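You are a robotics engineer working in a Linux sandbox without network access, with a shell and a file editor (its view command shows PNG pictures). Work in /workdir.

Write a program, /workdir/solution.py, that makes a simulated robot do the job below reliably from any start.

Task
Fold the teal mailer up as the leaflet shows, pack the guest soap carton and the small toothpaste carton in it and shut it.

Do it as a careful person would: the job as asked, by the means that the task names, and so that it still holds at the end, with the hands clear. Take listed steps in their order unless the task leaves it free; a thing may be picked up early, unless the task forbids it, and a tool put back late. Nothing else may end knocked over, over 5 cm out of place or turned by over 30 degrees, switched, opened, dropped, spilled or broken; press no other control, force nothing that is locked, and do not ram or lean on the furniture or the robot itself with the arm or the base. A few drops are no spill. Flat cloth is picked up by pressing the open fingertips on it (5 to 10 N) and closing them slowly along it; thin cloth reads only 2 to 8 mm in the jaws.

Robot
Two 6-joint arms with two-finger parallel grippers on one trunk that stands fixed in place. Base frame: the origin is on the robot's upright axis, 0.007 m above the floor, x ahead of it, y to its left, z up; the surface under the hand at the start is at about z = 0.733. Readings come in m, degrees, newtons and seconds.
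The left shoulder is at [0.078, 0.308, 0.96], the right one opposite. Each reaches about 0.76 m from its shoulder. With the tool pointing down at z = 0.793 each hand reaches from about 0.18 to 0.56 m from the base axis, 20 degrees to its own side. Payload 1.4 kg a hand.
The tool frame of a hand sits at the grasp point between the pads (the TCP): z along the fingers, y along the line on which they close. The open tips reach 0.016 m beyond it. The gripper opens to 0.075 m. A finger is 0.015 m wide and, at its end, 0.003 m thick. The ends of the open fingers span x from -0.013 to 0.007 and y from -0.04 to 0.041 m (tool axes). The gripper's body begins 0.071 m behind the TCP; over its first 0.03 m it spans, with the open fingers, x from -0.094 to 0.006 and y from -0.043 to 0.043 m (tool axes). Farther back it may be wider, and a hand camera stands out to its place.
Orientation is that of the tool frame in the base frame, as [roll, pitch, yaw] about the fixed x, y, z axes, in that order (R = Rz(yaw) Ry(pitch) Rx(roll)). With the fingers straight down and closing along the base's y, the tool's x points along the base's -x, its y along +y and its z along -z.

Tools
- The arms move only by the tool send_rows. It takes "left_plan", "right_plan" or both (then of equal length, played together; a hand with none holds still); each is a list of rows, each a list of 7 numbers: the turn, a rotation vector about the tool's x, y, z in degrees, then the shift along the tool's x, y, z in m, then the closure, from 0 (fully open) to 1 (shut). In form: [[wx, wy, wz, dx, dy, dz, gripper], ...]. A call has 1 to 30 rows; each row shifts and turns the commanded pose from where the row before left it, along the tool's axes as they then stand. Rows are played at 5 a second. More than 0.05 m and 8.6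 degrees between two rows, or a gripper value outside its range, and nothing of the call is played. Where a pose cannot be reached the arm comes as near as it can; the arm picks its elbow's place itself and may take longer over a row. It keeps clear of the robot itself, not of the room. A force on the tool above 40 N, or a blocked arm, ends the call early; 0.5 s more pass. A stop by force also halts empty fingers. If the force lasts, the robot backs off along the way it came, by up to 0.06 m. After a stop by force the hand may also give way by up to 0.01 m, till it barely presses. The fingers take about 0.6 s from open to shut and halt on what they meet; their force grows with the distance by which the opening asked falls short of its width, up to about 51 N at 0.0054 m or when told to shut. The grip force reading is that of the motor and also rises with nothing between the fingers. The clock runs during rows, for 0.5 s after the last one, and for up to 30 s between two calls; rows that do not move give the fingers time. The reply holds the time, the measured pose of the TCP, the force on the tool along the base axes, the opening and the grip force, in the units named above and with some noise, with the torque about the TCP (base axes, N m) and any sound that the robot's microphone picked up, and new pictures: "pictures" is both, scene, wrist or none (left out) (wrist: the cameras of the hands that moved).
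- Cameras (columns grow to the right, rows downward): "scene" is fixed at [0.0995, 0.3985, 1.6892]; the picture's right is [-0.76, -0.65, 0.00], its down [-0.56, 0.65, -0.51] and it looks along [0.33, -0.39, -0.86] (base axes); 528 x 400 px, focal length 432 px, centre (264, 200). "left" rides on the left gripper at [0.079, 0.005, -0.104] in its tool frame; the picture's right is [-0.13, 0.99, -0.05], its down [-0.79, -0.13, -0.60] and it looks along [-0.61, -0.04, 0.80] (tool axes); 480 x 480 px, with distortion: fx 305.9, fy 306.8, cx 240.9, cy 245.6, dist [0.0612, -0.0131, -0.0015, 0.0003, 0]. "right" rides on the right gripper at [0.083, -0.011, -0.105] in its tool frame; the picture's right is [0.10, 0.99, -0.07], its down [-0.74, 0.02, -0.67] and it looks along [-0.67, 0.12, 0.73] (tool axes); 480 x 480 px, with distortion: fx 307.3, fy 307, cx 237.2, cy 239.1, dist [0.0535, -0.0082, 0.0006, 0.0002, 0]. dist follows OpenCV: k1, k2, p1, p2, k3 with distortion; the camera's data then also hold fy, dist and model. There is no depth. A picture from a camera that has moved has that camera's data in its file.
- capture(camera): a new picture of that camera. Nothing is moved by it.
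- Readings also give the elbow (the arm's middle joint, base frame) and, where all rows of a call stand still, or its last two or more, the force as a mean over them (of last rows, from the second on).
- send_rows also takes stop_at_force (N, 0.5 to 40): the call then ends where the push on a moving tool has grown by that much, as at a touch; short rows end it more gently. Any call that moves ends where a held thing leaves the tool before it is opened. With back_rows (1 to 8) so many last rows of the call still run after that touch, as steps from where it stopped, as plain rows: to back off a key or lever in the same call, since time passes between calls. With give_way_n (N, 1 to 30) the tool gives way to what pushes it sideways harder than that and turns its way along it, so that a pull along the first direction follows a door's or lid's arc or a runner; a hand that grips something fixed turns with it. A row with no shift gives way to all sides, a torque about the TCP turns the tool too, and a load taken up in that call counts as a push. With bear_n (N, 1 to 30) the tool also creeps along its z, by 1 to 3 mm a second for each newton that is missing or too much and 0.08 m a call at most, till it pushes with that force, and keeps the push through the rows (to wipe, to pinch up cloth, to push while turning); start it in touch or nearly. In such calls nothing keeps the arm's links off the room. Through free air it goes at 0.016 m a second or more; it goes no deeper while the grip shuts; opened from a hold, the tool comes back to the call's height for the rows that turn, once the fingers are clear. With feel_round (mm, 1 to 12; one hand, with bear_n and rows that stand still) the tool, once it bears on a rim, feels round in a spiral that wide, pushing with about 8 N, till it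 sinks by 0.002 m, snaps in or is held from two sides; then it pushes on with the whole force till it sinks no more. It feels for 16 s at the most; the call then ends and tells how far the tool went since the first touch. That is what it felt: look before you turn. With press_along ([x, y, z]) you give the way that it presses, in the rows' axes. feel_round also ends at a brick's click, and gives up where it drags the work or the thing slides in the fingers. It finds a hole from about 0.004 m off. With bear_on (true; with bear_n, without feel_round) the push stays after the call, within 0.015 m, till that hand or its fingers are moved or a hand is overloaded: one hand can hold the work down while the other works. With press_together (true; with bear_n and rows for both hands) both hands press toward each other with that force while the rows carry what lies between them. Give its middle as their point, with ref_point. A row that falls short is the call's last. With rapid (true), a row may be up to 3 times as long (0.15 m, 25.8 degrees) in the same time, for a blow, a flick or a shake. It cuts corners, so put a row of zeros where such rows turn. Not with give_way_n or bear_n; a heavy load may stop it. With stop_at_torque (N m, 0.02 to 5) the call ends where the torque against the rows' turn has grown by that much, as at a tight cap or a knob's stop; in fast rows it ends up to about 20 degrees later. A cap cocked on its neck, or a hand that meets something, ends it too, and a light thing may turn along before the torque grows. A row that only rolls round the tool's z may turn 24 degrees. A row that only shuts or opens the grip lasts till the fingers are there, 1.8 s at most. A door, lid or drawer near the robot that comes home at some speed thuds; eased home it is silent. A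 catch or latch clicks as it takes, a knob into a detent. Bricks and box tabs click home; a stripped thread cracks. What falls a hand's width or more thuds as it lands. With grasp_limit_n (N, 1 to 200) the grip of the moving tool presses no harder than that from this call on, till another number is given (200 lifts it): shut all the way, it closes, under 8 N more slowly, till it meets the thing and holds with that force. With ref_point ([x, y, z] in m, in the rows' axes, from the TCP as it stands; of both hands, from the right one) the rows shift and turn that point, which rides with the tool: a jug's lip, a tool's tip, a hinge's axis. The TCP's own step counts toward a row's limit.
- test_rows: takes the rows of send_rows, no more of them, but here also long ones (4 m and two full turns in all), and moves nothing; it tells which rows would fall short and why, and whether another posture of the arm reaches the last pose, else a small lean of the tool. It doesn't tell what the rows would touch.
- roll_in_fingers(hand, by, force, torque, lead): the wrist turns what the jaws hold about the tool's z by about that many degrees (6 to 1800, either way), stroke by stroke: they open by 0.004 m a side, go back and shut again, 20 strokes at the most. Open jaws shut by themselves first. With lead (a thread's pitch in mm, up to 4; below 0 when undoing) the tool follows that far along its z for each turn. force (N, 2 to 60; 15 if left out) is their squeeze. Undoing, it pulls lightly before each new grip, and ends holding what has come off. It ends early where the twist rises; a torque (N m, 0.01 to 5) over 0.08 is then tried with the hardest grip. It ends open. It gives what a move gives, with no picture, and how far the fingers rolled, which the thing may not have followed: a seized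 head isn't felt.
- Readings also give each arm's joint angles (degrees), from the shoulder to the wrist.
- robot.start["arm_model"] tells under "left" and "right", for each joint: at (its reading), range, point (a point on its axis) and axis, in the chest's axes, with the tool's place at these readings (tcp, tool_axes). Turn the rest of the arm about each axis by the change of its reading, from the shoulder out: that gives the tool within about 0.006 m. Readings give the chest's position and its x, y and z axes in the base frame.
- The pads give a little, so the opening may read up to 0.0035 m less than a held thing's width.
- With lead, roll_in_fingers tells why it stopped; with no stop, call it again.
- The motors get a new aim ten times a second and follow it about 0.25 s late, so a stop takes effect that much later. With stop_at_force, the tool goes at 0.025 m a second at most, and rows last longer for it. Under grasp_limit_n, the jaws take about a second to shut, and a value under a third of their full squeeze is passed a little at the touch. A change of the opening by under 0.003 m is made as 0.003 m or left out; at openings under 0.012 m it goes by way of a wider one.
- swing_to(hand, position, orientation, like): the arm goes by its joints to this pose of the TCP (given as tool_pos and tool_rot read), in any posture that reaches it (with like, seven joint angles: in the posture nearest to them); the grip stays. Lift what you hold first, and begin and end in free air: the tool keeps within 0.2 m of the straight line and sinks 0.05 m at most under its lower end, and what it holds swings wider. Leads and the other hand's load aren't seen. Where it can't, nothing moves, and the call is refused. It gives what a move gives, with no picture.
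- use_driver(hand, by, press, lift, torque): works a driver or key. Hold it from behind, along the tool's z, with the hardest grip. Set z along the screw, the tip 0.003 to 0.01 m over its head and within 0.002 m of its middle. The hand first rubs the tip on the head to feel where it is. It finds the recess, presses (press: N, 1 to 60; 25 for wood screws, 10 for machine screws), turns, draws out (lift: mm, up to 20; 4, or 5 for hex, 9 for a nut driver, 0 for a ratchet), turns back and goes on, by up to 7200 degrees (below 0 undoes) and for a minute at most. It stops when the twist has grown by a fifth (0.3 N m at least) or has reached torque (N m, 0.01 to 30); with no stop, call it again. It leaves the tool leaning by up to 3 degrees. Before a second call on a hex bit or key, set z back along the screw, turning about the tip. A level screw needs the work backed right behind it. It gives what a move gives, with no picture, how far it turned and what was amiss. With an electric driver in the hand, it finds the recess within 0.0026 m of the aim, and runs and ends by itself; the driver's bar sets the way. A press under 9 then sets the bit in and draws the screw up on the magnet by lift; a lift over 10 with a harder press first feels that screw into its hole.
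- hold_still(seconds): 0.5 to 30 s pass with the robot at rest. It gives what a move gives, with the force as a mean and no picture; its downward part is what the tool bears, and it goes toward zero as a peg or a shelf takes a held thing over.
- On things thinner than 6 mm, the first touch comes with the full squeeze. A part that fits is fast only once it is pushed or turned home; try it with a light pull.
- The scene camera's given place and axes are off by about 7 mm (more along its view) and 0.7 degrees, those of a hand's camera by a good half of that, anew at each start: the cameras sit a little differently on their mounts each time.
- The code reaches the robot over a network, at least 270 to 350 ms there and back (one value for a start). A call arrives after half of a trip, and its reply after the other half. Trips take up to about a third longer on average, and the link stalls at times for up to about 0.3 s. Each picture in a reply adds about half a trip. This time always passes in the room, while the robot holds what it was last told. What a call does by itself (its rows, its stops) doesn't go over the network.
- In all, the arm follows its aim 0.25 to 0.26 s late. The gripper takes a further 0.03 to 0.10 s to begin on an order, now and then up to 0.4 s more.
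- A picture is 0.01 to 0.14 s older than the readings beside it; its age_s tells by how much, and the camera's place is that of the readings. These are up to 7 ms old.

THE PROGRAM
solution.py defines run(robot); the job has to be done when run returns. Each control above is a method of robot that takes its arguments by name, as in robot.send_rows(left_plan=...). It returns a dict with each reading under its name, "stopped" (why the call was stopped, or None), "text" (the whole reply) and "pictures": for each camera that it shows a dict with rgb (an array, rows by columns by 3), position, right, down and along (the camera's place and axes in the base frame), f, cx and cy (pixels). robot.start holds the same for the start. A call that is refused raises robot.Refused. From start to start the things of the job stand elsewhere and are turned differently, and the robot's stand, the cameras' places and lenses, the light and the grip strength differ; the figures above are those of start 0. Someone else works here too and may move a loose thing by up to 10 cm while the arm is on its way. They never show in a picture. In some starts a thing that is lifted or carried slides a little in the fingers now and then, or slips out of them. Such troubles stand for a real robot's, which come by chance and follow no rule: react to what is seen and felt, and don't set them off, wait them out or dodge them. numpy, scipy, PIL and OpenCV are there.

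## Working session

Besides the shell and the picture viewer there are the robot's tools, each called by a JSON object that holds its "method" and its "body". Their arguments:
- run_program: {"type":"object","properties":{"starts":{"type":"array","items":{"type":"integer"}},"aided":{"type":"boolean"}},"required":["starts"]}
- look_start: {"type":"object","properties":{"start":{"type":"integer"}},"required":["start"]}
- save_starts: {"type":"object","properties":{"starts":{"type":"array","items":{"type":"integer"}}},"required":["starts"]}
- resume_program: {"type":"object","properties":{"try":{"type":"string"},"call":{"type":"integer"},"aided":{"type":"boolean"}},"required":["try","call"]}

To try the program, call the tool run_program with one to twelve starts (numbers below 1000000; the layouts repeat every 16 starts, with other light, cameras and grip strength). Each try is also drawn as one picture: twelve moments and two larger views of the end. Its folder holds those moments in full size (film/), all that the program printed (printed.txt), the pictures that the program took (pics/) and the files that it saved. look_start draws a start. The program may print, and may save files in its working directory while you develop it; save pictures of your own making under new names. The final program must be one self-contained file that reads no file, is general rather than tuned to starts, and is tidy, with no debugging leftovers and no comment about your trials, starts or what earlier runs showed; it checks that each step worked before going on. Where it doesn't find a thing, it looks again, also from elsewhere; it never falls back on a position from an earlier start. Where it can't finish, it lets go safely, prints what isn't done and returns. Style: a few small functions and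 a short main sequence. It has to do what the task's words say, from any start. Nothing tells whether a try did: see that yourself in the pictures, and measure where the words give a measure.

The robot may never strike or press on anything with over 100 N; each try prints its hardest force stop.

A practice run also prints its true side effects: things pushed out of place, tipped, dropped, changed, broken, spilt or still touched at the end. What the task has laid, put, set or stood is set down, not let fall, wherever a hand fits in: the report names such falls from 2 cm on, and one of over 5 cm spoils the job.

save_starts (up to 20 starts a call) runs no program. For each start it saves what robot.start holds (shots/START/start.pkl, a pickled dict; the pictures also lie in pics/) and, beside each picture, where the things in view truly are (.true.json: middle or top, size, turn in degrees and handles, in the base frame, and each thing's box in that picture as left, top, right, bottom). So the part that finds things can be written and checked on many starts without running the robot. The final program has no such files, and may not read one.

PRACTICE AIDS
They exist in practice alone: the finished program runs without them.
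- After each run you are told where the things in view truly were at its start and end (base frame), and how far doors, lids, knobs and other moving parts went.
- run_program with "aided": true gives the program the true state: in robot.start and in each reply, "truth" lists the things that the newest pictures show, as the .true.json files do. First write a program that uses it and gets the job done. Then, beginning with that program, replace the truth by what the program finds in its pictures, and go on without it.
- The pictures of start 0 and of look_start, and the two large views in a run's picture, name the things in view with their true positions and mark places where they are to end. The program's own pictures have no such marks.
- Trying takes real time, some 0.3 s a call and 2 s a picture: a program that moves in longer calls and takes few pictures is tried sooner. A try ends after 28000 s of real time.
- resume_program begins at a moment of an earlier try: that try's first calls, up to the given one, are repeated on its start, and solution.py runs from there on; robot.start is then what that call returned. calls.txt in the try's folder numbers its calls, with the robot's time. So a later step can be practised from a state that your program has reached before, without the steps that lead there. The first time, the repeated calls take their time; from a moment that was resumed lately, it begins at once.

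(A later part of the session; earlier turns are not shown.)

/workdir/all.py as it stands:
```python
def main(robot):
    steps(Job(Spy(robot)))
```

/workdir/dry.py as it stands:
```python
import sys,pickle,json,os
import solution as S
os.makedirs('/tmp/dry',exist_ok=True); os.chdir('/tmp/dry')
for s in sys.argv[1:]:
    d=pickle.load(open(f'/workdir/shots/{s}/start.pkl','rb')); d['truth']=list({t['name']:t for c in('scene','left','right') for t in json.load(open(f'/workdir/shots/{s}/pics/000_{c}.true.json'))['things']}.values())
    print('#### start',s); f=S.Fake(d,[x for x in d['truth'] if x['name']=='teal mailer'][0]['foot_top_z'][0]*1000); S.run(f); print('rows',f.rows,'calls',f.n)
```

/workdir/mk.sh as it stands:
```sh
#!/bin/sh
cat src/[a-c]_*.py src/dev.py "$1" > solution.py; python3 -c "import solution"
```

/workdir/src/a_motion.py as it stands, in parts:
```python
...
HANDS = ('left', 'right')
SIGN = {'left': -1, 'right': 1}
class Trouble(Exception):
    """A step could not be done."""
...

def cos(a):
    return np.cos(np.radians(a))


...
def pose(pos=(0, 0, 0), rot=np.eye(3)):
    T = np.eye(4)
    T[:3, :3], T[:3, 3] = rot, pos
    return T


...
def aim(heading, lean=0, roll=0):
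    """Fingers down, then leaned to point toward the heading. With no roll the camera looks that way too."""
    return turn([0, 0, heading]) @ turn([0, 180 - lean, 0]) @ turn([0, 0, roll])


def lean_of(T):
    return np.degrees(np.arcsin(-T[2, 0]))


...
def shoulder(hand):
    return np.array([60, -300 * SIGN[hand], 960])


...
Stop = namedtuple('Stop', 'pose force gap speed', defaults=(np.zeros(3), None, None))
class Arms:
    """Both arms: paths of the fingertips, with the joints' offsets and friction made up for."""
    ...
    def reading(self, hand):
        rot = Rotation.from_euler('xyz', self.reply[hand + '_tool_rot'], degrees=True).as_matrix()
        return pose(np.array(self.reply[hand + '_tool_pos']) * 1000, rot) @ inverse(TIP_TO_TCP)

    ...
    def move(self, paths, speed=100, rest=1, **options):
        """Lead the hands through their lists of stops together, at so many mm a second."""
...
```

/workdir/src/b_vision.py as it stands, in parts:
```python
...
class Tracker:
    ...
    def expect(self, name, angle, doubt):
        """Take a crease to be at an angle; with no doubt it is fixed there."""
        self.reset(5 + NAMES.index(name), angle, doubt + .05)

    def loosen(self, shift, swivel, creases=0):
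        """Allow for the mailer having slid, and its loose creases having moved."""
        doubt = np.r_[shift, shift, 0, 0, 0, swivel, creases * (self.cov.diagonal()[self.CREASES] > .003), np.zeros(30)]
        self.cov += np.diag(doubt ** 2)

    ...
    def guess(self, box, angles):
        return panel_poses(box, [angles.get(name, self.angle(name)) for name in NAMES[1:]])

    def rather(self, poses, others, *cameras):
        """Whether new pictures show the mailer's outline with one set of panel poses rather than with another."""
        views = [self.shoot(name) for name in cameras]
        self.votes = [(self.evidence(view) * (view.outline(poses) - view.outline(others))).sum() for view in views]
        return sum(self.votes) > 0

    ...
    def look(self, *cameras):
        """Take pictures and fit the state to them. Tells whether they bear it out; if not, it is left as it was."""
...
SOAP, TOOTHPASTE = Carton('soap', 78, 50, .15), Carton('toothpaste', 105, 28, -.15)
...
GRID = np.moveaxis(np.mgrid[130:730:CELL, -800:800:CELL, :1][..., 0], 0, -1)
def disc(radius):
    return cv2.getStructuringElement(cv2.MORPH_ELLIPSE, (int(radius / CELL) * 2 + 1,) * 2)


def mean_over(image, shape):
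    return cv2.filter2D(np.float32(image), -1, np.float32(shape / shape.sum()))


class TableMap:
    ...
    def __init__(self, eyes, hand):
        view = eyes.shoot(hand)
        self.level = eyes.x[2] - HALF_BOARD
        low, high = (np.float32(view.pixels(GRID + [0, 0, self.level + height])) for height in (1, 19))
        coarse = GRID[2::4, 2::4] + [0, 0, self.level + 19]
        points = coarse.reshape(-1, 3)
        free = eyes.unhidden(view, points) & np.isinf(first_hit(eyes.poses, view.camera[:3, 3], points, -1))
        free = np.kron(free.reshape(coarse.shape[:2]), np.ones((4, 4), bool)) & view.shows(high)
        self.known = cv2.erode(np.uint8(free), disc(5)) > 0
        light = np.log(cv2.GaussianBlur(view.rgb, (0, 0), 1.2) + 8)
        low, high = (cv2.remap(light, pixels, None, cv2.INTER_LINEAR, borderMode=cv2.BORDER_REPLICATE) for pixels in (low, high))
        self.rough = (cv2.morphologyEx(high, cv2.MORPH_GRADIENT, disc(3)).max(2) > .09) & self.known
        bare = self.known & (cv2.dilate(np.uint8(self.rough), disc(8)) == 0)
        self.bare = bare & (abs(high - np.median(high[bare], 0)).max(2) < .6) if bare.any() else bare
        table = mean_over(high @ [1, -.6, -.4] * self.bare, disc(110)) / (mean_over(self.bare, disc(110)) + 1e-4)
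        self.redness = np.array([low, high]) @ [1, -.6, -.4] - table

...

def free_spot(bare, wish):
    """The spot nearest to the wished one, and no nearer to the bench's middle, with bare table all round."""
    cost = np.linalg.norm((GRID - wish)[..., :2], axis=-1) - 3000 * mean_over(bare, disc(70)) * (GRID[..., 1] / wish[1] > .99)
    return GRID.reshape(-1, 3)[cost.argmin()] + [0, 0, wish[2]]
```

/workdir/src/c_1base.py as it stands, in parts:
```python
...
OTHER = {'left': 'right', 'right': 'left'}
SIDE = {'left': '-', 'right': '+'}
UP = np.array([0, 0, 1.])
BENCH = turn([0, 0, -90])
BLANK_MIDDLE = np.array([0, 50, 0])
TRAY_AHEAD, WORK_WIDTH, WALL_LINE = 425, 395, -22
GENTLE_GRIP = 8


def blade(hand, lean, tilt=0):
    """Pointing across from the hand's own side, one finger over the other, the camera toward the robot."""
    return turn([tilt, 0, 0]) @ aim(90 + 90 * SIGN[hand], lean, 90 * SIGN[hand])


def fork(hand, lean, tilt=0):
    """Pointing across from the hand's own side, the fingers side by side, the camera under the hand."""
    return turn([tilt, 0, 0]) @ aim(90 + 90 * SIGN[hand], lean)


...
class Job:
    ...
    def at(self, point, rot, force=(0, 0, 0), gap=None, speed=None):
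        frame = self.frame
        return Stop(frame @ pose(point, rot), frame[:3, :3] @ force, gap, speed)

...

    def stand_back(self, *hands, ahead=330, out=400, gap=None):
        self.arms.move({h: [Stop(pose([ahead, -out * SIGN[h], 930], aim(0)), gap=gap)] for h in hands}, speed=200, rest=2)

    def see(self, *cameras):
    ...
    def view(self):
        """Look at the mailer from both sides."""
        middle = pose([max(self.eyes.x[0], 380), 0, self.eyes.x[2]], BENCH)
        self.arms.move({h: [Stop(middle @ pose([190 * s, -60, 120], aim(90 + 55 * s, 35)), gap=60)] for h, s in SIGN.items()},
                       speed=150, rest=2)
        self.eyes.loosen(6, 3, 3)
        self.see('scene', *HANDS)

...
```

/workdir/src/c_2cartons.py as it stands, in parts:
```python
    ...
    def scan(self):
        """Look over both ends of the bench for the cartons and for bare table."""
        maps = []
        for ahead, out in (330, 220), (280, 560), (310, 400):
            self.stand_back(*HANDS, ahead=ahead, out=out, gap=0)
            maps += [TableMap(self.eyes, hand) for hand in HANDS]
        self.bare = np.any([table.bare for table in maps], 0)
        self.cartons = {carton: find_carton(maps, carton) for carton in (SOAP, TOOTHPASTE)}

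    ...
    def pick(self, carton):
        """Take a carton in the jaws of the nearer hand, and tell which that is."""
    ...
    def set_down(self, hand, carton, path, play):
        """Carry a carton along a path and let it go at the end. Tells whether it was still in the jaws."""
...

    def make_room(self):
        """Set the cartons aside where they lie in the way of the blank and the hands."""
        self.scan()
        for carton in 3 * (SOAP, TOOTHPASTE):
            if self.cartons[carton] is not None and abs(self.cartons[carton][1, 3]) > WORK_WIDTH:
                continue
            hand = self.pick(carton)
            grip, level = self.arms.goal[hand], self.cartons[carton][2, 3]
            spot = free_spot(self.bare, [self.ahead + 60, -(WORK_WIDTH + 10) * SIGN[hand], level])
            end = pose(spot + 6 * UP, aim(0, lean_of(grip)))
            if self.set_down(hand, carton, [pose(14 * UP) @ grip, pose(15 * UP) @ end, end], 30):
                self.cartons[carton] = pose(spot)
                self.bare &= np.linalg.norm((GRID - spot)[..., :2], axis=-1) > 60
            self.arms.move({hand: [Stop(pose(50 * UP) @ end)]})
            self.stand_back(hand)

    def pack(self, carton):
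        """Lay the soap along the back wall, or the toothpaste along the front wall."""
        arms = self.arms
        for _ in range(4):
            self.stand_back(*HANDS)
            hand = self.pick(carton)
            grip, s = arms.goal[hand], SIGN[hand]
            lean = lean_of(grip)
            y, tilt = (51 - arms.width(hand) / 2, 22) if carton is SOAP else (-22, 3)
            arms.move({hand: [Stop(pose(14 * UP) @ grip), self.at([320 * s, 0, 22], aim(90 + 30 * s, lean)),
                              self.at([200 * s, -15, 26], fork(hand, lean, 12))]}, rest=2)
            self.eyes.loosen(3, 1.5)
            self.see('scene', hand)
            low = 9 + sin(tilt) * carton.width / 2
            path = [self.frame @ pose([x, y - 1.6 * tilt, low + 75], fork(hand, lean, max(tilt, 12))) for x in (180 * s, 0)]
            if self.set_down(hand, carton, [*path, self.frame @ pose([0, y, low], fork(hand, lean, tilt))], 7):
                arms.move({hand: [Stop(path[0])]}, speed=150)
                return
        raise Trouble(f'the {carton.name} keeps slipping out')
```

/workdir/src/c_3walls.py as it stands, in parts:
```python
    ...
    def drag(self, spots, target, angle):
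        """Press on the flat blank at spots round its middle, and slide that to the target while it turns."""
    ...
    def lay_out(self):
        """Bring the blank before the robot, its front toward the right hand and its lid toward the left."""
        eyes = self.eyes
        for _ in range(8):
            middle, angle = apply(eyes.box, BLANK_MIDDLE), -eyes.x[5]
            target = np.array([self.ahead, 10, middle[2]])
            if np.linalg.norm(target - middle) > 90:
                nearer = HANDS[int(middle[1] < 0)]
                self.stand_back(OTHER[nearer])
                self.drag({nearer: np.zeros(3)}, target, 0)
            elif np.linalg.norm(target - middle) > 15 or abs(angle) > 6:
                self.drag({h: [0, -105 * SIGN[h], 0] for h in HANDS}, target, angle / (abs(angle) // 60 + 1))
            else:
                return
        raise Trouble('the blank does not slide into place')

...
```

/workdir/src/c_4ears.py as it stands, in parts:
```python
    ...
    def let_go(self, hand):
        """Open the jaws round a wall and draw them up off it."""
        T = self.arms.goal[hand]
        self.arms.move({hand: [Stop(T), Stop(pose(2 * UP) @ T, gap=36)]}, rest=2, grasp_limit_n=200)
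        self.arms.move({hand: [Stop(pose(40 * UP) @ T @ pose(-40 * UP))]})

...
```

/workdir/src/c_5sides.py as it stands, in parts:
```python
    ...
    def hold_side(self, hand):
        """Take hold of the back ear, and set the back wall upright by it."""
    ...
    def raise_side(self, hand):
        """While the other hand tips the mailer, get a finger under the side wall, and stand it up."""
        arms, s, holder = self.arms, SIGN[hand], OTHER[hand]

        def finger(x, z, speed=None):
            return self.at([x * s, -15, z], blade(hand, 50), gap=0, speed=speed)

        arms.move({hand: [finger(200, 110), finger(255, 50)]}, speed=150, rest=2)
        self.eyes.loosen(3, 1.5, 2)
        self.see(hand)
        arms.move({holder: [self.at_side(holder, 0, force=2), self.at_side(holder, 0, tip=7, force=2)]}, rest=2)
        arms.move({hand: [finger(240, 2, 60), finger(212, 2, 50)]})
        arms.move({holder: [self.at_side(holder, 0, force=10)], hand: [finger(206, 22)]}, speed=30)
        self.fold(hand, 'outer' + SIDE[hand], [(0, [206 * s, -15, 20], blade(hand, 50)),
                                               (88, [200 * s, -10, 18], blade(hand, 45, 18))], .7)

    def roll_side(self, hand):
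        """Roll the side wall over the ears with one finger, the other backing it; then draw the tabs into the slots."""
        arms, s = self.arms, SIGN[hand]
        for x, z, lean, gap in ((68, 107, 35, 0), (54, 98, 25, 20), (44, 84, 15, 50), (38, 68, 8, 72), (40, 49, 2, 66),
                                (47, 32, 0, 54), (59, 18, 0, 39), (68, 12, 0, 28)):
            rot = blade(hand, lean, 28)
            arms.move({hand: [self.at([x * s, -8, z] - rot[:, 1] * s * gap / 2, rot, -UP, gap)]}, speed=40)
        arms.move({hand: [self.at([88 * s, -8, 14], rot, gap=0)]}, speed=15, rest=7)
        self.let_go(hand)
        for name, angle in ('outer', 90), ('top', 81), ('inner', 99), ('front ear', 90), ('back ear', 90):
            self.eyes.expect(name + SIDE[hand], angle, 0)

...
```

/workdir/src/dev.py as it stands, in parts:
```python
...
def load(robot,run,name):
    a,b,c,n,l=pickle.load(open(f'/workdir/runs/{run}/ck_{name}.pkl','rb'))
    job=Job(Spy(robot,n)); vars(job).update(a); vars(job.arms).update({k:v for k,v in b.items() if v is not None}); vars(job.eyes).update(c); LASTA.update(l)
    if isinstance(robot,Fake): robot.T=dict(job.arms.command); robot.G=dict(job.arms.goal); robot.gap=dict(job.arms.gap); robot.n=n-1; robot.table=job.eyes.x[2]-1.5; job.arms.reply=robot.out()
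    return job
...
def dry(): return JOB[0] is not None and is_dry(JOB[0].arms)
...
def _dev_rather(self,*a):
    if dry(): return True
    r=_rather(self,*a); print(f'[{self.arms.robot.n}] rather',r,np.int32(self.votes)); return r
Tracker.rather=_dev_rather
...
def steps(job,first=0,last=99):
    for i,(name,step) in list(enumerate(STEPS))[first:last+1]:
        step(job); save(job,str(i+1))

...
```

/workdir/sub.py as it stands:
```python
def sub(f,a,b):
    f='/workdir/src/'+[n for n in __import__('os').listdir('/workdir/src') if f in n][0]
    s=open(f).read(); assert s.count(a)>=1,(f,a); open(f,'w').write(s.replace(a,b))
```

View /workdir/v/a.png

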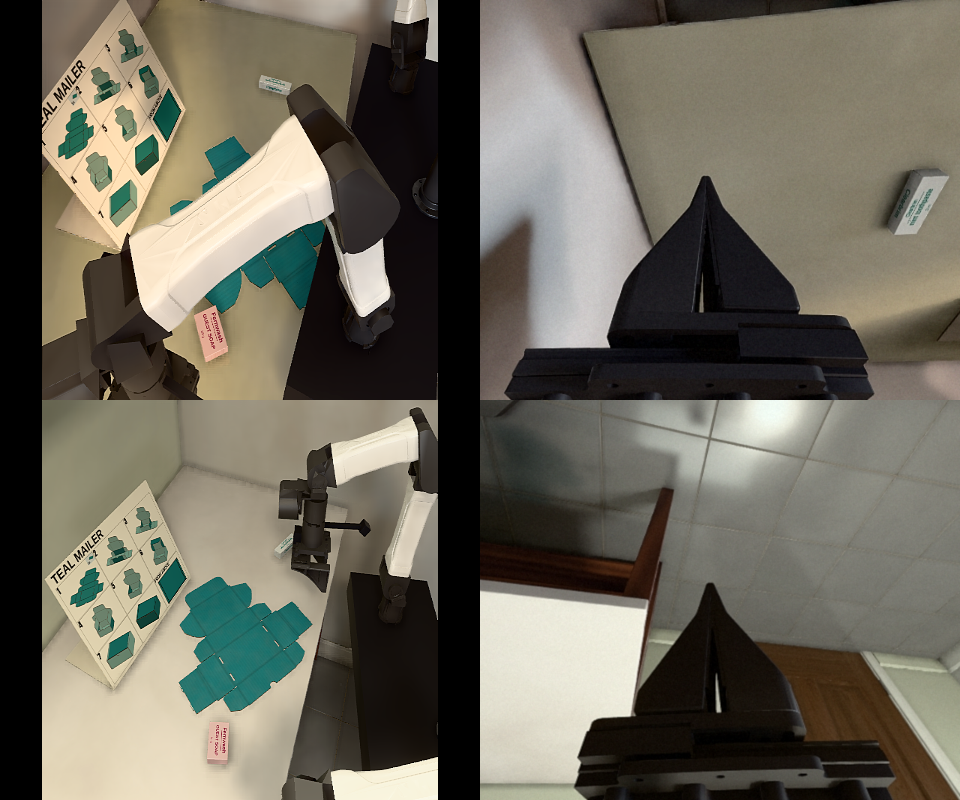

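```bash
cd /workdir
echo '# 2'; grep -A16 -m1 "roll_side l-7" runs/064_start2/trace.txt | cut -c1-130; echo '# 5'; grep -B14 -A15 -m1 "roll_side r" runs/064_start5/trace.txt| cut -c1-130; for r in 064_start2 064_start7 062_start13 064_start4; do echo $r; grep -E "press_tabs|roll_side.*w9" runs/$r/trace.txt| cut -c1-100; grep -B1 click runs/$r/log.txt | cut -c1-70; done
```

```text
# 2
268 roll_side l-71,-13,103 F0,0,0 w0 innerL=13 topL=22
269 roll_side l-63,-11,90 F-1,-0,1 w20 topL=46
270 roll_side l-63,-10,78 F-1,1,-1 w50 topL=64
271 roll_side l-68,-10,62 F-1,0,-1 w72 innerL=11 outerL=87 topL=86
272 roll_side l-69,-11,48 F-1,1,-2 w66 innerL=33 outerL=84 topL=84
273 roll_side l-68,-10,31 F-1,0,-1 w54 outerL=89 topL=98
274 roll_side l-78,-8,16 F-0,-0,-1 w36 fearL=92 innerL=54
275 roll_side l-82,-10,8 F-0,-1,1 w28 bearL=89 fearL=89 innerL=79 topL=85
276 roll_side l-82,-10,9 F-0,-0,0 w28 r92,15,20 F0,-0,-8 w9
277 roll_side l-90,-9,10 F0,-0,1 w8 innerL=112 topL=68
278 let_go l-86,-8,15 F-1,-0,2 w36 innerL=93
279 let_go l-87,-25,92 F-0,-0,-1 w36 innerL=61 outerL=51 topL=55
# 5
223 hold_side l-93,33,36 F0,0,-1 w2 back=56 bearL=90 wingL=0 yaw=-94
224 hold_side l-90,16,24 F1,2,-11 w2 back=80
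225 let_go r44,-55,20 F-1,-0,-1 w36 front=86
226 let_go r57,-55,96 F-0,-0,0 w36
227 raise_side r203,-17,110 F-1,1,-0 w0
228 raise_side r258,-14,49 F-2,0,-2 w0
230 raise_side l-96,21,26 F1,1,-4 w2 X=437 Y=-20 Z=759 bearL=84 lid=11 outerL=6 tilt=6 wingL=-1 yaw=-90
231 raise_side r211,-17,1 F0,1,1 w0
232 raise_side l-90,18,23 F0,1,-10 w2 r208,-18,19 F-1,1,-0 w0 Z=752 back=83 innerR=6 outerL=1 outerR=12 tilt=3 topR=7
233 fold r196,-17,50 F-1,0,0 w0 innerR=8 outerR=23 topR=9
234 fold r175,-16,77 F-1,1,1 w0 bearL=85 outerR=39
235 fold r149,-16,97 F-1,1,0 w0 outerR=58
236 fold r118,-16,108 F-1,1,-0 w0 innerR=6 outerR=76 topR=7
237 fold r84,-14,109 F-1,1,0 w0 X=431 Y=-15 Z=749 back=81 bearL=89 bearR=91 outerR=90 tilt=0 yaw=-95
238 roll_side r76,-13,100 F-2,0,-0 w0 X=421 Y=-6 bearL=96 yaw=-102
239 roll_side r70,-13,88 F-1,0,-0 w20 X=416 Y=-1 bearL=100 bearR=96 fearR=102 innerR=12 topR=27 yaw=-106
240 roll_side r72,-12,76 F-1,1,-2 w50 Y=1 bearR=98 fearR=106 topR=54 wingR=-3
241 roll_side r74,-10,65 F-0,2,-3 w72 fearR=104 innerR=14 topR=74 wingR=-5
242 roll_side r70,-5,56 F-0,1,-4 w66 fearR=94 innerR=31 topR=78
243 roll_side r65,-1,39 F1,-0,-2 w54 bearR=89 fearR=92 innerR=55 outerR=88
244 roll_side r71,-2,22 F1,-1,-1 w39 X=418 Y=-1 fearR=90 innerR=79 topR=75 wingR=-6
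245 roll_side r74,-3,16 F1,-0,-1 w29 innerR=91 topR=73
246 roll_side r85,6,16 F1,-5,7 w9 X=423 Y=-11 bearL=94 innerR=111 outerR=90 topR=70 wingR=-2 yaw=-100
247 let_go r87,-1,19 F1,-2,3 w36 innerR=102 topR=65
248 let_go r88,-25,91 F-0,-0,-0 w36 bearR=85 innerR=61 outerR=52 topR=42
254 press_tabs r89,-14,70 F-3,1,-1 w0 innerR=68 outerR=50 topR=47
255 press_tabs r89,-14,64 F-5,2,-17 w0 bearR=87 innerR=70
256 press_tabs r93,-17,61 F-4,2,-21 w0 bearR=82 outerR=48
257 press_tabs r81,-16,61 F-1,1,-19 w0 back=82 bearR=104 outerR=57
258 press_tabs r79,-18,58 F1,1,-24 w0 bearR=110 outerR=60
064_start2
244 roll_side r85,-6,16 F0,0,-0 w9 Y=10 innerR=108 outerR=90 topR=73
248 press_tabs r87,-14,68 F-0,-0,0 w0 innerR=100 topR=79
249 press_tabs r85,-15,63 F-1,1,-15 w0 innerR=98 topR=81
250 press_tabs r84,-13,104 F-1,0,-2 w0
276 roll_side l-82,-10,9 F-0,-0,0 w28 r92,15,20 F0,-0,-8 w9
[247] look r57/81 [413  -3 -93] err[  1 -13  -4] front=89/88 outerR=90
   [249] TEXT ['heard: click, click']
064_start7
233 roll_side r83,-4,13 F1,-1,2 w9 innerR=107 outerR=90 topR=74
237 press_tabs r87,-15,69 F-1,0,0 w0
238 press_tabs r87,-15,64 F-2,0,-15 w0 innerR=99 topR=80
239 press_tabs r85,-9,108 F-3,1,-2 w0
269 press_tabs l-86,-13,69 F0,0,1 w0 innerL=101 topL=78
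270 press_tabs l-85,-13,63 F1,1,-15 w0 innerL=97 topL=82
271 press_tabs l-84,-9,107 F0,-0,-1 w0
[236] look r56/86 [422  -7 -96] err[ 3 -3  0] outerR=90/90 topR=81/75 
   [238] TEXT ['heard: click, click']
--
[268] look l78/88 [422  -3 -96] err[2 3 0] outerL=90/90 topL=81/78 inn
   [270] TEXT ['heard: click, click']
062_start13
[236] look r83/105 [414  -1 -93] err[ 6 -2 -1] front=88/nan outerR=90/
   [238] TEXT ['heard: click, click']
--
[268] look l51/73 [417  -2 -92] err[9 0 0] outerL=90/90 topL=81/79 inn
   [270] TEXT ['heard: click, click']
064_start4
261 roll_side r82,-1,20 F1,-0,-0 w9 fearR=90 innerR=107 topR=73
265 press_tabs r87,-14,68 F-1,1,-0 w0 innerR=99 topR=80
266 press_tabs r86,-15,63 F-2,1,-16 w0 innerR=94 topR=85
267 press_tabs r84,-9,105 F-2,1,-3 w0
293 roll_side l-79,-9,10 F-0,-0,-0 w28 r89,18,23 F1,-1,-7 w9 innerL=76
298 press_tabs l-88,-15,70 F2,1,-1 w0 innerL=98 topL=81
299 press_tabs l-87,-14,66 F2,0,-15 w0 innerL=92 topL=87
300 press_tabs l-87,-9,107 F3,1,-3 w0
[264] look r58/79 [418   2 -94] err[ 7  1 -2] outerR=90/90 topR=81/79 
   [266] TEXT ['heard: click, click']
--
[297] look l72/80 [418  -1 -92] err[ 7  2 -2] topR=81/86 innerR=99/95 
   [298] TEXT ['heard: click, click']grep: runs/062_start13/trace.txt: No such file or directory
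```

```bash
cd /workdir
python3 - <<'E'
from sub import sub
s=open('src/c_5sides.py').read(); i=s.index('    def roll_side(')
open('src/c_5sides.py','w').write(s[:i]+'''    def at_roll(self, hand, x, z, lean, gap, force=1):
        """Jaws across the side wall, by the place of the inner finger."""
        s, rot = SIGN[hand], blade(hand, lean, 33)
        return self.at([x * s, 5, z] - rot[:, 1] * s * gap / 2, rot, -force * UP, gap)

    def roll_side(self, hand, path):
        """Roll the side wall over the ears with one finger, the other backing it; then draw the tabs into the slots."""
        arms = self.arms
        for spot in path:
            arms.move({hand: [self.at_roll(hand, *spot)]}, speed=40)
        arms.move({hand: [self.at_roll(hand, 88, 17, 0, 0)]}, speed=15, rest=7)
        arms.move({hand: [self.at_roll(hand, 88, 17, 0, 0, 8)]})
        arms.move({hand: [self.at_roll(hand, 89, 4, 0, 0, 12)]}, speed=15, rest=8, grasp_limit_n=6)
        self.let_go(hand)

    def has_sprung(self, hand):
        """Whether the side wall has sprung back open."""
        eyes = self.eyes
        for name, angle in ('outer', 90), ('top', 81), ('inner', 99), ('front ear', 90), ('back ear', 90):
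            eyes.expect(name + SIDE[hand], angle, 0)
        sprung = {name + SIDE[hand]: angle for name, angle in (('outer', 52), ('top', 54), ('inner', 61))}
        result = eyes.rather(eyes.guess(eyes.box, sprung), eyes.poses, hand)
        for name in sprung if result else ():
            eyes.expect(name, sprung[name], 4)
        eyes.loosen(4, 2, 1)
        eyes.look(hand)
        return result

    def press_tabs(self, hand):
        """Press on top of the side wall. Tells whether both tabs have clicked."""
        arms = self.arms

        def stop(height, force=0):
            return self.at([84 * SIGN[hand], -12, height], blade(hand, 58, 26), -force * UP, 0)

        arms.move({hand: [stop(95), stop(72)]})
        for force in 15, 22:
            arms.move({hand: [stop(62), stop(63, force)]}, speed=30, rest=3)
            if arms.clicks >= 2:
                break
        arms.move({hand: [stop(66), stop(100)]})
        return arms.clicks >= 2

    def fold_side(self, hand):
        self.hold_side(OTHER[hand])
        self.let_go(hand)
        self.arms.clicks = 0
        self.raise_side(hand)
        self.roll_side(hand, ROLL_OVER + ROLL_DOWN)
        for _ in range(4):
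            if not self.has_sprung(hand) and self.press_tabs(hand):
                return
            self.arms.move({hand: [self.at_roll(hand, 66, 105, 0, 75)]}, rest=2)
            self.roll_side(hand, CATCH_SPRUNG + ROLL_DOWN if self.has_sprung(hand) else [(55, 80, 0, 54), *ROLL_DOWN])
        raise Trouble(f'the tabs of the {hand} wall do not go into their slots')

    def fold_sides(self):
        for hand in 'right', 'left':
            self.fold_side(hand)
        self.let_go('right')
        self.view()
''')
sub('5sides',"""[(0, [206 * s, -15, 20], blade(hand, 50)),
                                               (88, [200 * s, -10, 18], blade(hand, 45, 18))]""","""[(0, [206 * s, -5, 20], blade(hand, 50)),
                                               (88, [208 * s, 2, 19], blade(hand, 45, 26))]""")
sub('5sides',"[x * s, -15, z]","[x * s, -5, z]")
sub('1base','GENTLE_GRIP = 8\n','''GENTLE_GRIP = 8

# Ways of the jaws at a side wall: x and z of the inner fingertip, the hand's lean and the gap.
ROLL_OVER = [(64, 115, 35, 0), (50, 103, 25, 20), (42, 86, 15, 50), (38, 68, 8, 72), (40, 49, 2, 66)]
CATCH_SPRUNG = [(64, 85, 0, 75), (64, 42, 0, 75), (20, 46, 0, 75), (20, 58, 0, 75), (42, 58, 0, 53), (43, 45, 0, 54)]
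ROLL_DOWN = [(47, 32, 0, 54), (59, 19, 0, 39), (68, 14, 0, 28)]
''')
sub('1base',"TRAY_AHEAD, WORK_WIDTH, WALL_LINE = 425, 395, -22","TRAY_AHEAD, WALL_LINE = 425, -22")
sub('1base',"""    def stand_back(self, *hands, ahead=330, out=400, gap=None):
        self.arms.move({h: [Stop(pose([ahead, -out * SIGN[h], 930], aim(0)), gap=gap)] for h in hands}, speed=200, rest=2)
""","""    def stand_back(self, *hands, out=390, outward=0, gap=None):
        self.arms.move({h: [Stop(pose([325, -out * SIGN[h], 930], aim(-outward * SIGN[h])), gap=gap)] for h in hands},
                       speed=200, rest=2)
""")
sub('2cart',"""        for ahead, out in (330, 220), (280, 560), (310, 400):
            self.stand_back(*HANDS, ahead=ahead, out=out, gap=0)
""","""        for out, outward in (220, 0), (260, 80), (350, 60), (390, 0):
            self.stand_back(*HANDS, out=out, outward=outward, gap=0)
""")
sub('2cart',"self.bare = np.any([table.bare for table in maps], 0)","self.bare = bench_top(maps, self.eyes.x[:3])")
s=open('src/c_2cartons.py').read(); i=s.index('    def make_room('); j=s.index('    def pack(')
open('src/c_2cartons.py','w').write(s[:i]+'''    def in_the_way(self, points):
        """Where a carton would be hit by the blank or by the hands."""
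        x, y = points[..., 0], points[..., 1]
        return (np.hypot(x - self.ahead, y) < 310) | (abs(y) < 405) & (x < 555)

    def make_room(self):
        """Set the cartons aside where they lie in the way."""
        self.scan()
        for carton in 3 * (SOAP, TOOTHPASTE):
            if self.cartons[carton] is not None and not self.in_the_way(self.cartons[carton][:3, 3]):
                continue
            hand = self.pick(carton)
            grip, level = self.arms.goal[hand], self.cartons[carton][2, 3]
            allowed = ~self.in_the_way(GRID) & (flat_distance(GRID, shoulder(hand)) < 520)
            spot = free_spot(self.bare, allowed, [self.ahead + 60, -400 * SIGN[hand], level])
            end = pose(spot + 6 * UP, BENCH @ fork(hand, lean_of(grip)))
            halfway = pose((grip + end)[:3, 3] / 2 + 15 * UP, aim(0, lean_of(grip)))
            halfway[0, 3] = min(halfway[0, 3], 500)
            if self.set_down(hand, carton, [pose(14 * UP) @ grip, halfway, pose(15 * UP) @ end, end], 30):
                self.cartons[carton] = pose(spot, BENCH)
                self.bare &= flat_distance(GRID, spot) > 60
            self.arms.move({hand: [Stop(pose(50 * UP) @ end)]})
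            self.stand_back(hand)

'''+s[j:])
sub('b_vis',"""        self.bare = bare & (abs""","""        self.bare = bare & (abs""")
s=open('src/b_vision.py').read(); i=s.index('def free_spot(')
open('src/b_vision.py','w').write(s[:i]+'''def bench_top(maps, middle):
    """The bare part of the bench: in each map, the smooth patch that most overlaps what is known to be bench."""
    top = np.zeros(GRID.shape[:2], bool)
    for table in 2 * maps:
        _, patches = cv2.connectedComponents(np.uint8(table.bare))
        votes = np.bincount(patches[table.bare & (top | (abs(GRID - middle)[..., :2] < [60, 330]).all(-1))], minlength=1)
        if votes.max() > 500:
            top |= patches == votes.argmax()
    return top


def free_spot(bare, allowed, wish):
    """The allowed spot nearest to the wished one that has bare bench all round."""
    cost = flat_distance(GRID, wish) - 3000 * mean_over(bare, disc(60)) * allowed
    return GRID.reshape(-1, 3)[cost.argmin()] + [0, 0, wish[2]]
''')
sub('a_mot','def cos(a):','''def flat_distance(points, spot):
    return np.linalg.norm((points - spot)[..., :2], axis=-1)


def cos(a):''')
sub('3walls',"""> 15 or abs(angle) > 6:
                self.drag({h: [0, -105 * SIGN[h], 0] for h in HANDS}, target, angle / (abs(angle) // 60 + 1))""","""> 20 or abs(angle) > 12:
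                self.drag({h: [0, -105 * SIGN[h], 0] for h in HANDS}, target, np.clip(1.2 * angle, -58, 58))""")
sub('dev',"    if dry(): return True\n    r=_rather","    if dry(): return sys._getframe(1).f_code.co_name!='has_sprung'\n    r=_rather")
E
cat > e25.py <<'E'
def main(robot):
    job=auto(robot,'064','5'); steps(job,5)
E
cat >> src/dev.py <<'E'
def auto(robot,run,name):
    here=Arms(robot); best=[]
    for d in glob.glob(f'/workdir/runs/{run}_*/ck_{name}.pkl'):
        b=pickle.load(open(d,'rb'))[1]; best.append((sum(np.linalg.norm((b['command'][h]-here.reading(h))[:3,3]) for h in HANDS),d.split('/')[-2]))
    t=robot.start['clock']
    for e,d in sorted(best):
        n=pickle.load(open(f'/workdir/runs/{d}/ck_{name}.pkl','rb'))[3]
        if abs(robot.start['chest position'][2])>0 and clock_of(d,n,t): return load(robot,d,name)
def clock_of(d,n,t):
    for l in open(f'/workdir/runs/{d}/calls.txt'):
        w=re.findall(r'[\d.]+',l)
        if w and w[0]==str(n): return abs(float(w[1])-t)<1.5
E
./mk.sh all.py; python3 dry.py 0 1 2 3 4 5 6 7 8 9 10 11 12 13 14 15 > /tmp/dry.txt; grep -E "EXC|pick|make_room|stand_back|view|drag|pry|survey|body [a-z]|reach|table" /tmp/dry.txt | cut -c1-220; sed -n '/start 15/,$p' /tmp/dry.txt | sed -n '/ck 5/,/ck 8/p' | head -12; grep -h "ck 5" runs/064_start[1256]/log.txt; sed -n '1,2p;200p' runs/064_start1/calls.txt | cut -c1-150
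```

```text
  !! call 27 drag lbody cam 0 @8
== ck 5 call 125
  !! call 129 hold_side l fing/back ear-  -1 @8; arms motor-motor -1 @8
  !! call 140 fold r fing/inner+  -1 @3
  !! call 146 roll_side r body/inner+  -10 @1
  !! call 147 roll_side arms motor-motor -3 @2
  !! call 148 roll_side r cyl/inner+  -3 @1
  !! call 150 roll_side r fing/outer+  -6 @9; r fing/top+  -6 @9; r fing/inner+  -7 @2; r fing/front ear+  -3 @9
  !! call 152 roll_side r cyl/inner+  -15 @4; r fing/back ear+  -3 @2
  !! call 159 hold_side r fing/outer+  -3 @12; r fing/top+  -3 @7; r fing/inner+  -3 @12
  !! call 170 fold l fing/inner-  -1 @3
  !! call 176 roll_side l body/inner-  -10 @1
  !! call 177 roll_side arms motor-motor -3 @2
== ck 5 call 208
== ck 5 call 216
== ck 5 call 218
== ck 5 call 229
1 0.9 s swing_to
2 1.9 s swing_to
200 385.3 s send_rows
```

```bash
cd /workdir && ./mk.sh e25.py
```

```text
(no output)
```

{"method": "resume_program", "body": {"try": "064_start1", "call": 208, "aided": true}}

```text
start 1: the program ran to its end; ended at 612 s after 116 calls; force stops 0; side effects: gift box left back ear is still touched; gift box lid is still touched; gift box left dust is still touched; picture: runs/065_start1/film.png
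truly, at the start (base frame, m): teal mailer middle [0.503, 0.091, 0.741], turned -8.0 degrees; guest soap carton middle [0.384, 0.393, 0.75], turned 153.0 degrees; teal mailer inside top [0.504, 0.095, 0.743], turned -8.0 degrees; small toothpaste carton middle [0.527, -0.141, 0.751], turned 20.0 degrees; teal mailer left lid wing middle [0.425, 0.28, 0.741], turned to 0.0 degrees (shut 90.0, open 0.0); teal mailer tuck flap middle [0.541, 0.346, 0.741], turned to -0.0 degrees (shut 90.0, open 0.0); teal mailer left back ear middle [0.402, 0.194, 0.741], turned to 0.0 degrees (shut 90.0, open 0.0); teal mailer lid middle [0.529, 0.264, 0.741], turned to -0.0 degrees (shut 90.0, open 0.0)
truly, at the end (base frame, m): teal mailer middle [0.422, 0.002, 0.742], turned -90.0 degrees; guest soap carton middle [0.471, 0.461, 0.75], turned 180.0 degrees; small toothpaste carton middle [0.469, -0.401, 0.751], turned 0.0 degrees; teal mailer left back ear middle [0.455, 0.092, 0.772], turned to 88.8 degrees (shut 90.0, open 0.0); teal mailer left front ear middle [0.388, 0.091, 0.774], turned to 92.9 degrees (shut 90.0, open 0.0); teal mailer left outer wall middle [0.423, 0.127, 0.742], turned to 0.4 degrees (shut 90.0, open 0.0); teal mailer right front ear middle [0.387, -0.088, 0.774], turned to 90.1 degrees (shut 90.0, open 0.0); teal mailer right back ear middle [0.454, -0.089, 0.772], turned to 88.5 degrees (shut 90.0, open 0.0); teal mailer left wall top middle [0.423, 0.162, 0.742], turned to 0.0 degrees (shut 90.0, open 0.0); teal mailer right inner wall middle [0.421, -0.152, 0.791], turned to 75.1 degrees (shut 90.0, open 0.0); teal mailer right lid wing middle [0.485, -0.104, 0.86], turned to 0.3 degrees (shut 90.0, open 0.0); teal mailer right outer wall middle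 [0.421, -0.122, 0.749], turned to 14.3 degrees (shut 90.0, open 0.0); teal mailer left lid wing middle [0.487, 0.107, 0.859], turned to -1.5 degrees (shut 90.0, open 0.0); teal mailer back wall middle [0.479, 0.002, 0.773], turned to 88.1 degrees (shut 90.0, open 0.0); teal mailer right wall top middle [0.421, -0.156, 0.759], turned to 13.4 degrees (shut 90.0, open 0.0); teal mailer left inner wall middle [0.423, 0.196, 0.742], turned to -0.0 degrees (shut 90.0, open 0.0)
truly, parts that move: teal mailer left lid wing turns from 90 (shut) to 0 (open) degrees: 0 at the start, -5.3 to 0 on the way, -1.5 at the end; teal mailer tuck flap turns from 90 (shut) to 0 (open) degrees: -0 at the start, -0 to 0.9 on the way, 0.9 at the end; teal mailer left back ear turns from 90 (shut) to 0 (open) degrees: 0 at the start, -18.2 to 160.8 on the way, 88.8 at the end; teal mailer lid turns from 90 (shut) to 0 (open) degrees: -0 at the start, -4.6 to 0.7 on the way, -1.2 at the end; teal mailer left inner wall turns from 90 (shut) to 0 (open) degrees: 0 at the start, 0 to 0 on the way, -0 at the end; teal mailer left wall top turns from 90 (shut) to 0 (open) degrees: 0 at the start, 0 to 0 on the way, 0 at the end; teal mailer back wall turns from 90 (shut) to 0 (open) degrees: -0 at the start, -0 to 144.3 on the way, 88.1 at the end; teal mailer left outer wall turns from 90 (shut) to 0 (open) degrees: -0 at the start, -0 to 6.8 on the way, 0.4 at the end
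EXC Trouble('the tabs of the right wall do not go into their slots') [('steps', 1459), ('fold_sides', 1122), ('fold_side', 1118)]
```

{"method": "resume_program", "body": {"try": "064_start5", "call": 218, "aided": true}}

```text
start 5: the program ran to its end; ended at 524 s after 43 calls; force stops 0; side effects: gift box left back ear is still touched; gift box right side is still touched; gift box lid is still touched; picture: runs/066_start5/film.png
truly, at the start (base frame, m): teal mailer middle [0.334, 0.016, 0.749], turned -96.0 degrees; guest soap carton middle [0.343, 0.321, 0.758], turned -84.0 degrees; teal mailer inside top [0.338, 0.016, 0.751], turned -96.0 degrees; small toothpaste carton middle [0.341, -0.29, 0.758], turned -168.0 degrees; teal mailer left wall top middle [0.35, 0.175, 0.749], turned to 0.0 degrees (shut 90.0, open 0.0); teal mailer right wall top middle [0.319, -0.143, 0.749], turned to 0.0 degrees (shut 90.0, open 0.0); teal mailer left inner wall middle [0.353, 0.21, 0.749], turned to 0.0 degrees (shut 90.0, open 0.0); teal mailer right outer wall middle [0.322, -0.108, 0.749], turned to -0.0 degrees (shut 90.0, open 0.0); teal mailer left outer wall middle [0.346, 0.141, 0.749], turned to -0.0 degrees (shut 90.0, open 0.0); teal mailer right inner wall middle [0.316, -0.177, 0.749], turned to 0.0 degrees (shut 90.0, open 0.0); teal mailer right front ear middle [0.237, -0.09, 0.749], turned to -0.0 degrees (shut 90.0, open 0.0); teal mailer left back ear middle [0.432, 0.122, 0.749], turned to 0.0 degrees (shut 90.0, open 0.0); teal mailer left front ear middle [0.259, 0.139, 0.749], turned to -0.0 degrees (shut 90.0, open 0.0); teal mailer right back ear middle [0.41, -0.106, 0.749], turned to 0.0 degrees (shut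 90.0, open 0.0); teal mailer front wall middle [0.247, 0.025, 0.749], turned to 0.0 degrees (shut 90.0, open 0.0); teal mailer back wall middle [0.422, 0.008, 0.749], turned to -0.0 degrees (shut 90.0, open 0.0)
truly, at the end (base frame, m): teal mailer middle [0.425, -0.01, 0.749], turned -99.0 degrees; guest soap carton middle [0.447, 0.396, 0.758], turned 180.0 degrees; teal mailer inside top [0.429, -0.011, 0.751], turned -99.0 degrees; small toothpaste carton middle [0.456, -0.405, 0.758], turned 178.0 degrees; teal mailer right inner wall middle [0.413, -0.085, 0.815], turned to 65.7 degrees (shut 90.0, open 0.0); teal mailer left back ear middle [0.474, 0.071, 0.783], turned to 93.7 degrees (shut 90.0, open 0.0); teal mailer right wall top middle [0.407, -0.117, 0.813], turned to 41.5 degrees (shut 90.0, open 0.0); teal mailer right outer wall middle [0.408, -0.11, 0.78], turned to 75.0 degrees (shut 90.0, open 0.0); teal mailer right front ear middle [0.377, -0.094, 0.781], turned to 89.4 degrees (shut 90.0, open 0.0); teal mailer left front ear middle [0.405, 0.082, 0.781], turned to 93.9 degrees (shut 90.0, open 0.0); teal mailer right back ear middle [0.445, -0.106, 0.783], turned to 86.4 degrees (shut 90.0, open 0.0); teal mailer left outer wall middle [0.445, 0.113, 0.75], turned to 0.7 degrees (shut 90.0, open 0.0); teal mailer left wall top middle [0.45, 0.148, 0.75], turned to 0.0 degrees (shut 90.0, open 0.0); teal mailer front wall middle [0.366, -0.001, 0.78], turned to 85.1 degrees (shut 90.0, open 0.0); teal mailer right lid wing middle [0.471, -0.124, 0.867], turned to -1.5 degrees (shut 90.0, open 0.0); teal mailer left lid wing middle [0.505, 0.083, 0.867], turned to -1.1 degrees (shut 90.0, open 0.0)
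truly, parts that move: teal mailer left wall top turns from 90 (shut) to 0 (open) degrees: 0 at the start, 0 to 0 on the way, 0 at the end; teal mailer right wall top turns from 90 (shut) to 0 (open) degrees: 0 at the start, 0 to 77.4 on the way, 41.5 at the end; teal mailer left inner wall turns from 90 (shut) to 0 (open) degrees: 0 at the start, 0 to 0 on the way, 0 at the end; teal mailer right outer wall turns from 90 (shut) to 0 (open) degrees: -0 at the start, -0 to 90.8 on the way, 75 at the end; teal mailer left outer wall turns from 90 (shut) to 0 (open) degrees: -0 at the start, -0 to 6.2 on the way, 0.7 at the end; teal mailer right inner wall turns from 90 (shut) to 0 (open) degrees: 0 at the start, 0 to 111.5 on the way, 65.7 at the end; teal mailer right front ear turns from 90 (shut) to 0 (open) degrees: -0 at the start, -13.1 to 164.6 on the way, 89.4 at the end; teal mailer left back ear turns from 90 (shut) to 0 (open) degrees: 0 at the start, -11.8 to 132.2 on the way, 93.7 at the end
EXC Trouble('a move ended early: ') [('steps', 1459), ('fold_sides', 1122), ('fold_side', 1117), ('roll_side', 1073), ('_dev_move', 1421), ('move', 218), ('send', 197)]
```

```bash
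cd /workdir && for d in $(ls -d runs/* | tail -2); do echo "# $d"; grep -E "roll_side|press_tabs|let_go|has_sp" $d/trace.txt | grep = | cut -c1-120 | head -30; grep -E "rather|click|FAIL" $d/log.txt | cut -c1-80; done
```

```text
# runs/065_start1
215 let_go r44,-56,19 F-1,0,-2 w36 front=87
228 roll_side r69,-3,110 F-2,2,-2 w0 bearR=90 innerR=13 topR=20
229 roll_side r60,-2,94 F0,1,-1 w20 X=427 Y=4 bearL=92 topR=45 yaw=-92
230 roll_side r61,2,80 F1,1,-1 w50 topR=65
231 roll_side r70,2,62 F2,-0,1 w72 innerR=11 outerR=87 topR=90
232 roll_side r68,2,49 F1,0,-1 w66 innerR=35 topR=86
233 roll_side r68,5,32 F1,-1,1 w54 fearR=89 innerR=39 outerR=88 topR=98
234 roll_side r75,6,21 F1,-1,0 w39 innerR=54 outerR=90 topR=99
235 roll_side r78,7,15 F1,-1,1 w28 innerR=80 topR=86
237 roll_side r85,8,15 F1,-2,3 w8 X=429 innerR=112 topR=68
240 let_go r90,8,11 F-0,1,-2 w36 innerR=102 topR=71
241 let_go r89,-16,78 F-0,-0,-0 w36 bearR=88 innerR=64 outerR=53 topR=52
248 roll_side r108,-2,35 F0,-1,2 w75 outerR=50
249 roll_side r66,2,41 F-1,-1,0 w75 outerR=81
251 roll_side r76,1,50 F-0,-1,2 w58 innerR=118 topR=4
253 roll_side r76,3,45 F-2,5,-10 w57 fearR=91 innerR=120
254 roll_side r76,4,43 F-4,9,-18 w57 bearL=90 fearR=89 innerR=122 topR=1
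255 roll_side r77,7,43 F-5,10,-21 w57 X=431 yaw=-90
258 roll_side r79,4,36 F-6,12,-35 w57 innerR=119 topR=3
259 let_go r77,9,44 F-5,12,-24 w57 innerR=121 topR=1
260 let_go r85,-11,70 F2,-4,7 w57 X=417 Y=-8 Z=753 back=90 bearL=94 innerR=120 outerL=6 outerR=78 tilt=7 topR=-1 yaw=-95
263 press_tabs r120,36,59 F-6,-8,5 w57 X=440 Y=-24 Z=745 bearL=74 fearR=86 innerR=124 outerL=2 outerR=47 tilt=2 topR=-11
264 press_tabs r125,34,43 F-7,-6,-8 w56 Y=-22 Z=741 bearL=72 outerL=1 outerR=43 tilt=0 topR=-1
265 press_tabs r126,34,41 F-8,-4,-16 w56 fearR=88
266 press_tabs r121,35,74 F-4,-9,7 w56 X=438 Y=-28 Z=751 bearL=75 innerR=125 outerL=6 outerR=47 tilt=6 topR=-14
270 roll_side r107,-1,79 F-0,-0,1 w75 X=419 topR=10
271 roll_side r114,-1,37 F-2,0,-2 w75 X=420 Y=-4 Z=741 innerR=98 outerL=1 outerR=22 tilt=0 topR=34
272 roll_side r72,3,42 F-2,-1,-1 w75 bearR=105 fearR=104 innerR=106 outerR=29 topR=42
273 roll_side r64,3,54 F-1,-1,-1 w75 bearR=102 fearR=102 front=86 innerR=104 outerR=31 topR=35
274 roll_side r72,3,54 F0,-1,1 w53 Y=-2
[242] rather True [2689]
[245] rather True [10917]
[261] rather False [-5988]
[262] look FAILED r0/49 [420   3 -91] err[  3  11 -13] outerR=90/77 topR=81/-1 i
[268] rather True [3512]
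[269] look FAILED r2/57 [420   3 -91] err[ 2 19 -7] outerR=52/51 topR=54/6 inner
[284] rather True [9583]
[285] look FAILED r0/59 [420   3 -91] err[-1  4 -1] outerR=52/15 topR=54/15 inne
[287] rather True [1773]
[288] look FAILED r8/55 [420   3 -91] err[-1  4 -1] outerR=52/15 innerR=61/76 be
[303] rather True [9363]
[304] look FAILED r0/55 [420   3 -91] err[-2  2 -1] outerR=52/14 topR=54/14 inne
[306] rather True [1801]
[307] look FAILED r9/55 [420   3 -91] err[-2  2 -1] outerR=52/14 innerR=61/75 be
# runs/066_start5
225 let_go r44,-54,20 F-1,-0,-1 w36 front=86
238 roll_side r70,-3,108 F-1,1,-1 w0 X=424 Y=-9 bearL=94 bearR=92 innerR=12 topR=14 yaw=-99
239 roll_side r60,-1,95 F1,0,0 w20 X=422 Y=-7 bearL=95 fearR=96 innerR=14 topR=37 yaw=-101
240 roll_side r62,3,79 F1,-0,0 w50 lid=10 topR=60
241 roll_side r66,4,65 F1,1,-2 w72 bearR=93 fearR=94 innerR=20 topR=70
242 roll_side r67,5,52 F0,1,-3 w67 innerR=34 topR=77
243 roll_side r66,8,35 F1,-0,-1 w54 bearR=89 innerR=56 outerR=88 wingR=-3
244 roll_side r72,8,21 F1,-1,0 w39 fearR=91 innerR=77 topR=74
245 roll_side r76,8,16 F1,-1,-0 w28 innerR=89
246 roll_side r86,14,16 F1,-4,5 w9 X=425 Y=-10 bearL=94 fearR=90 innerR=111 outerR=90 topR=69 yaw=-99
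248 roll_side r87,11,3 F1,-4,-6 w10 back=82
249 let_go r87,10,7 F1,-3,4 w36 innerR=103 topR=64
250 let_go r89,-17,78 F0,-1,0 w36 bearR=85 innerR=68 outerR=57 topR=43
258 roll_side r73,2,40 F-1,-2,4 w75 outerR=75
[251] rather True [918]
[254] rather True [8266]
```

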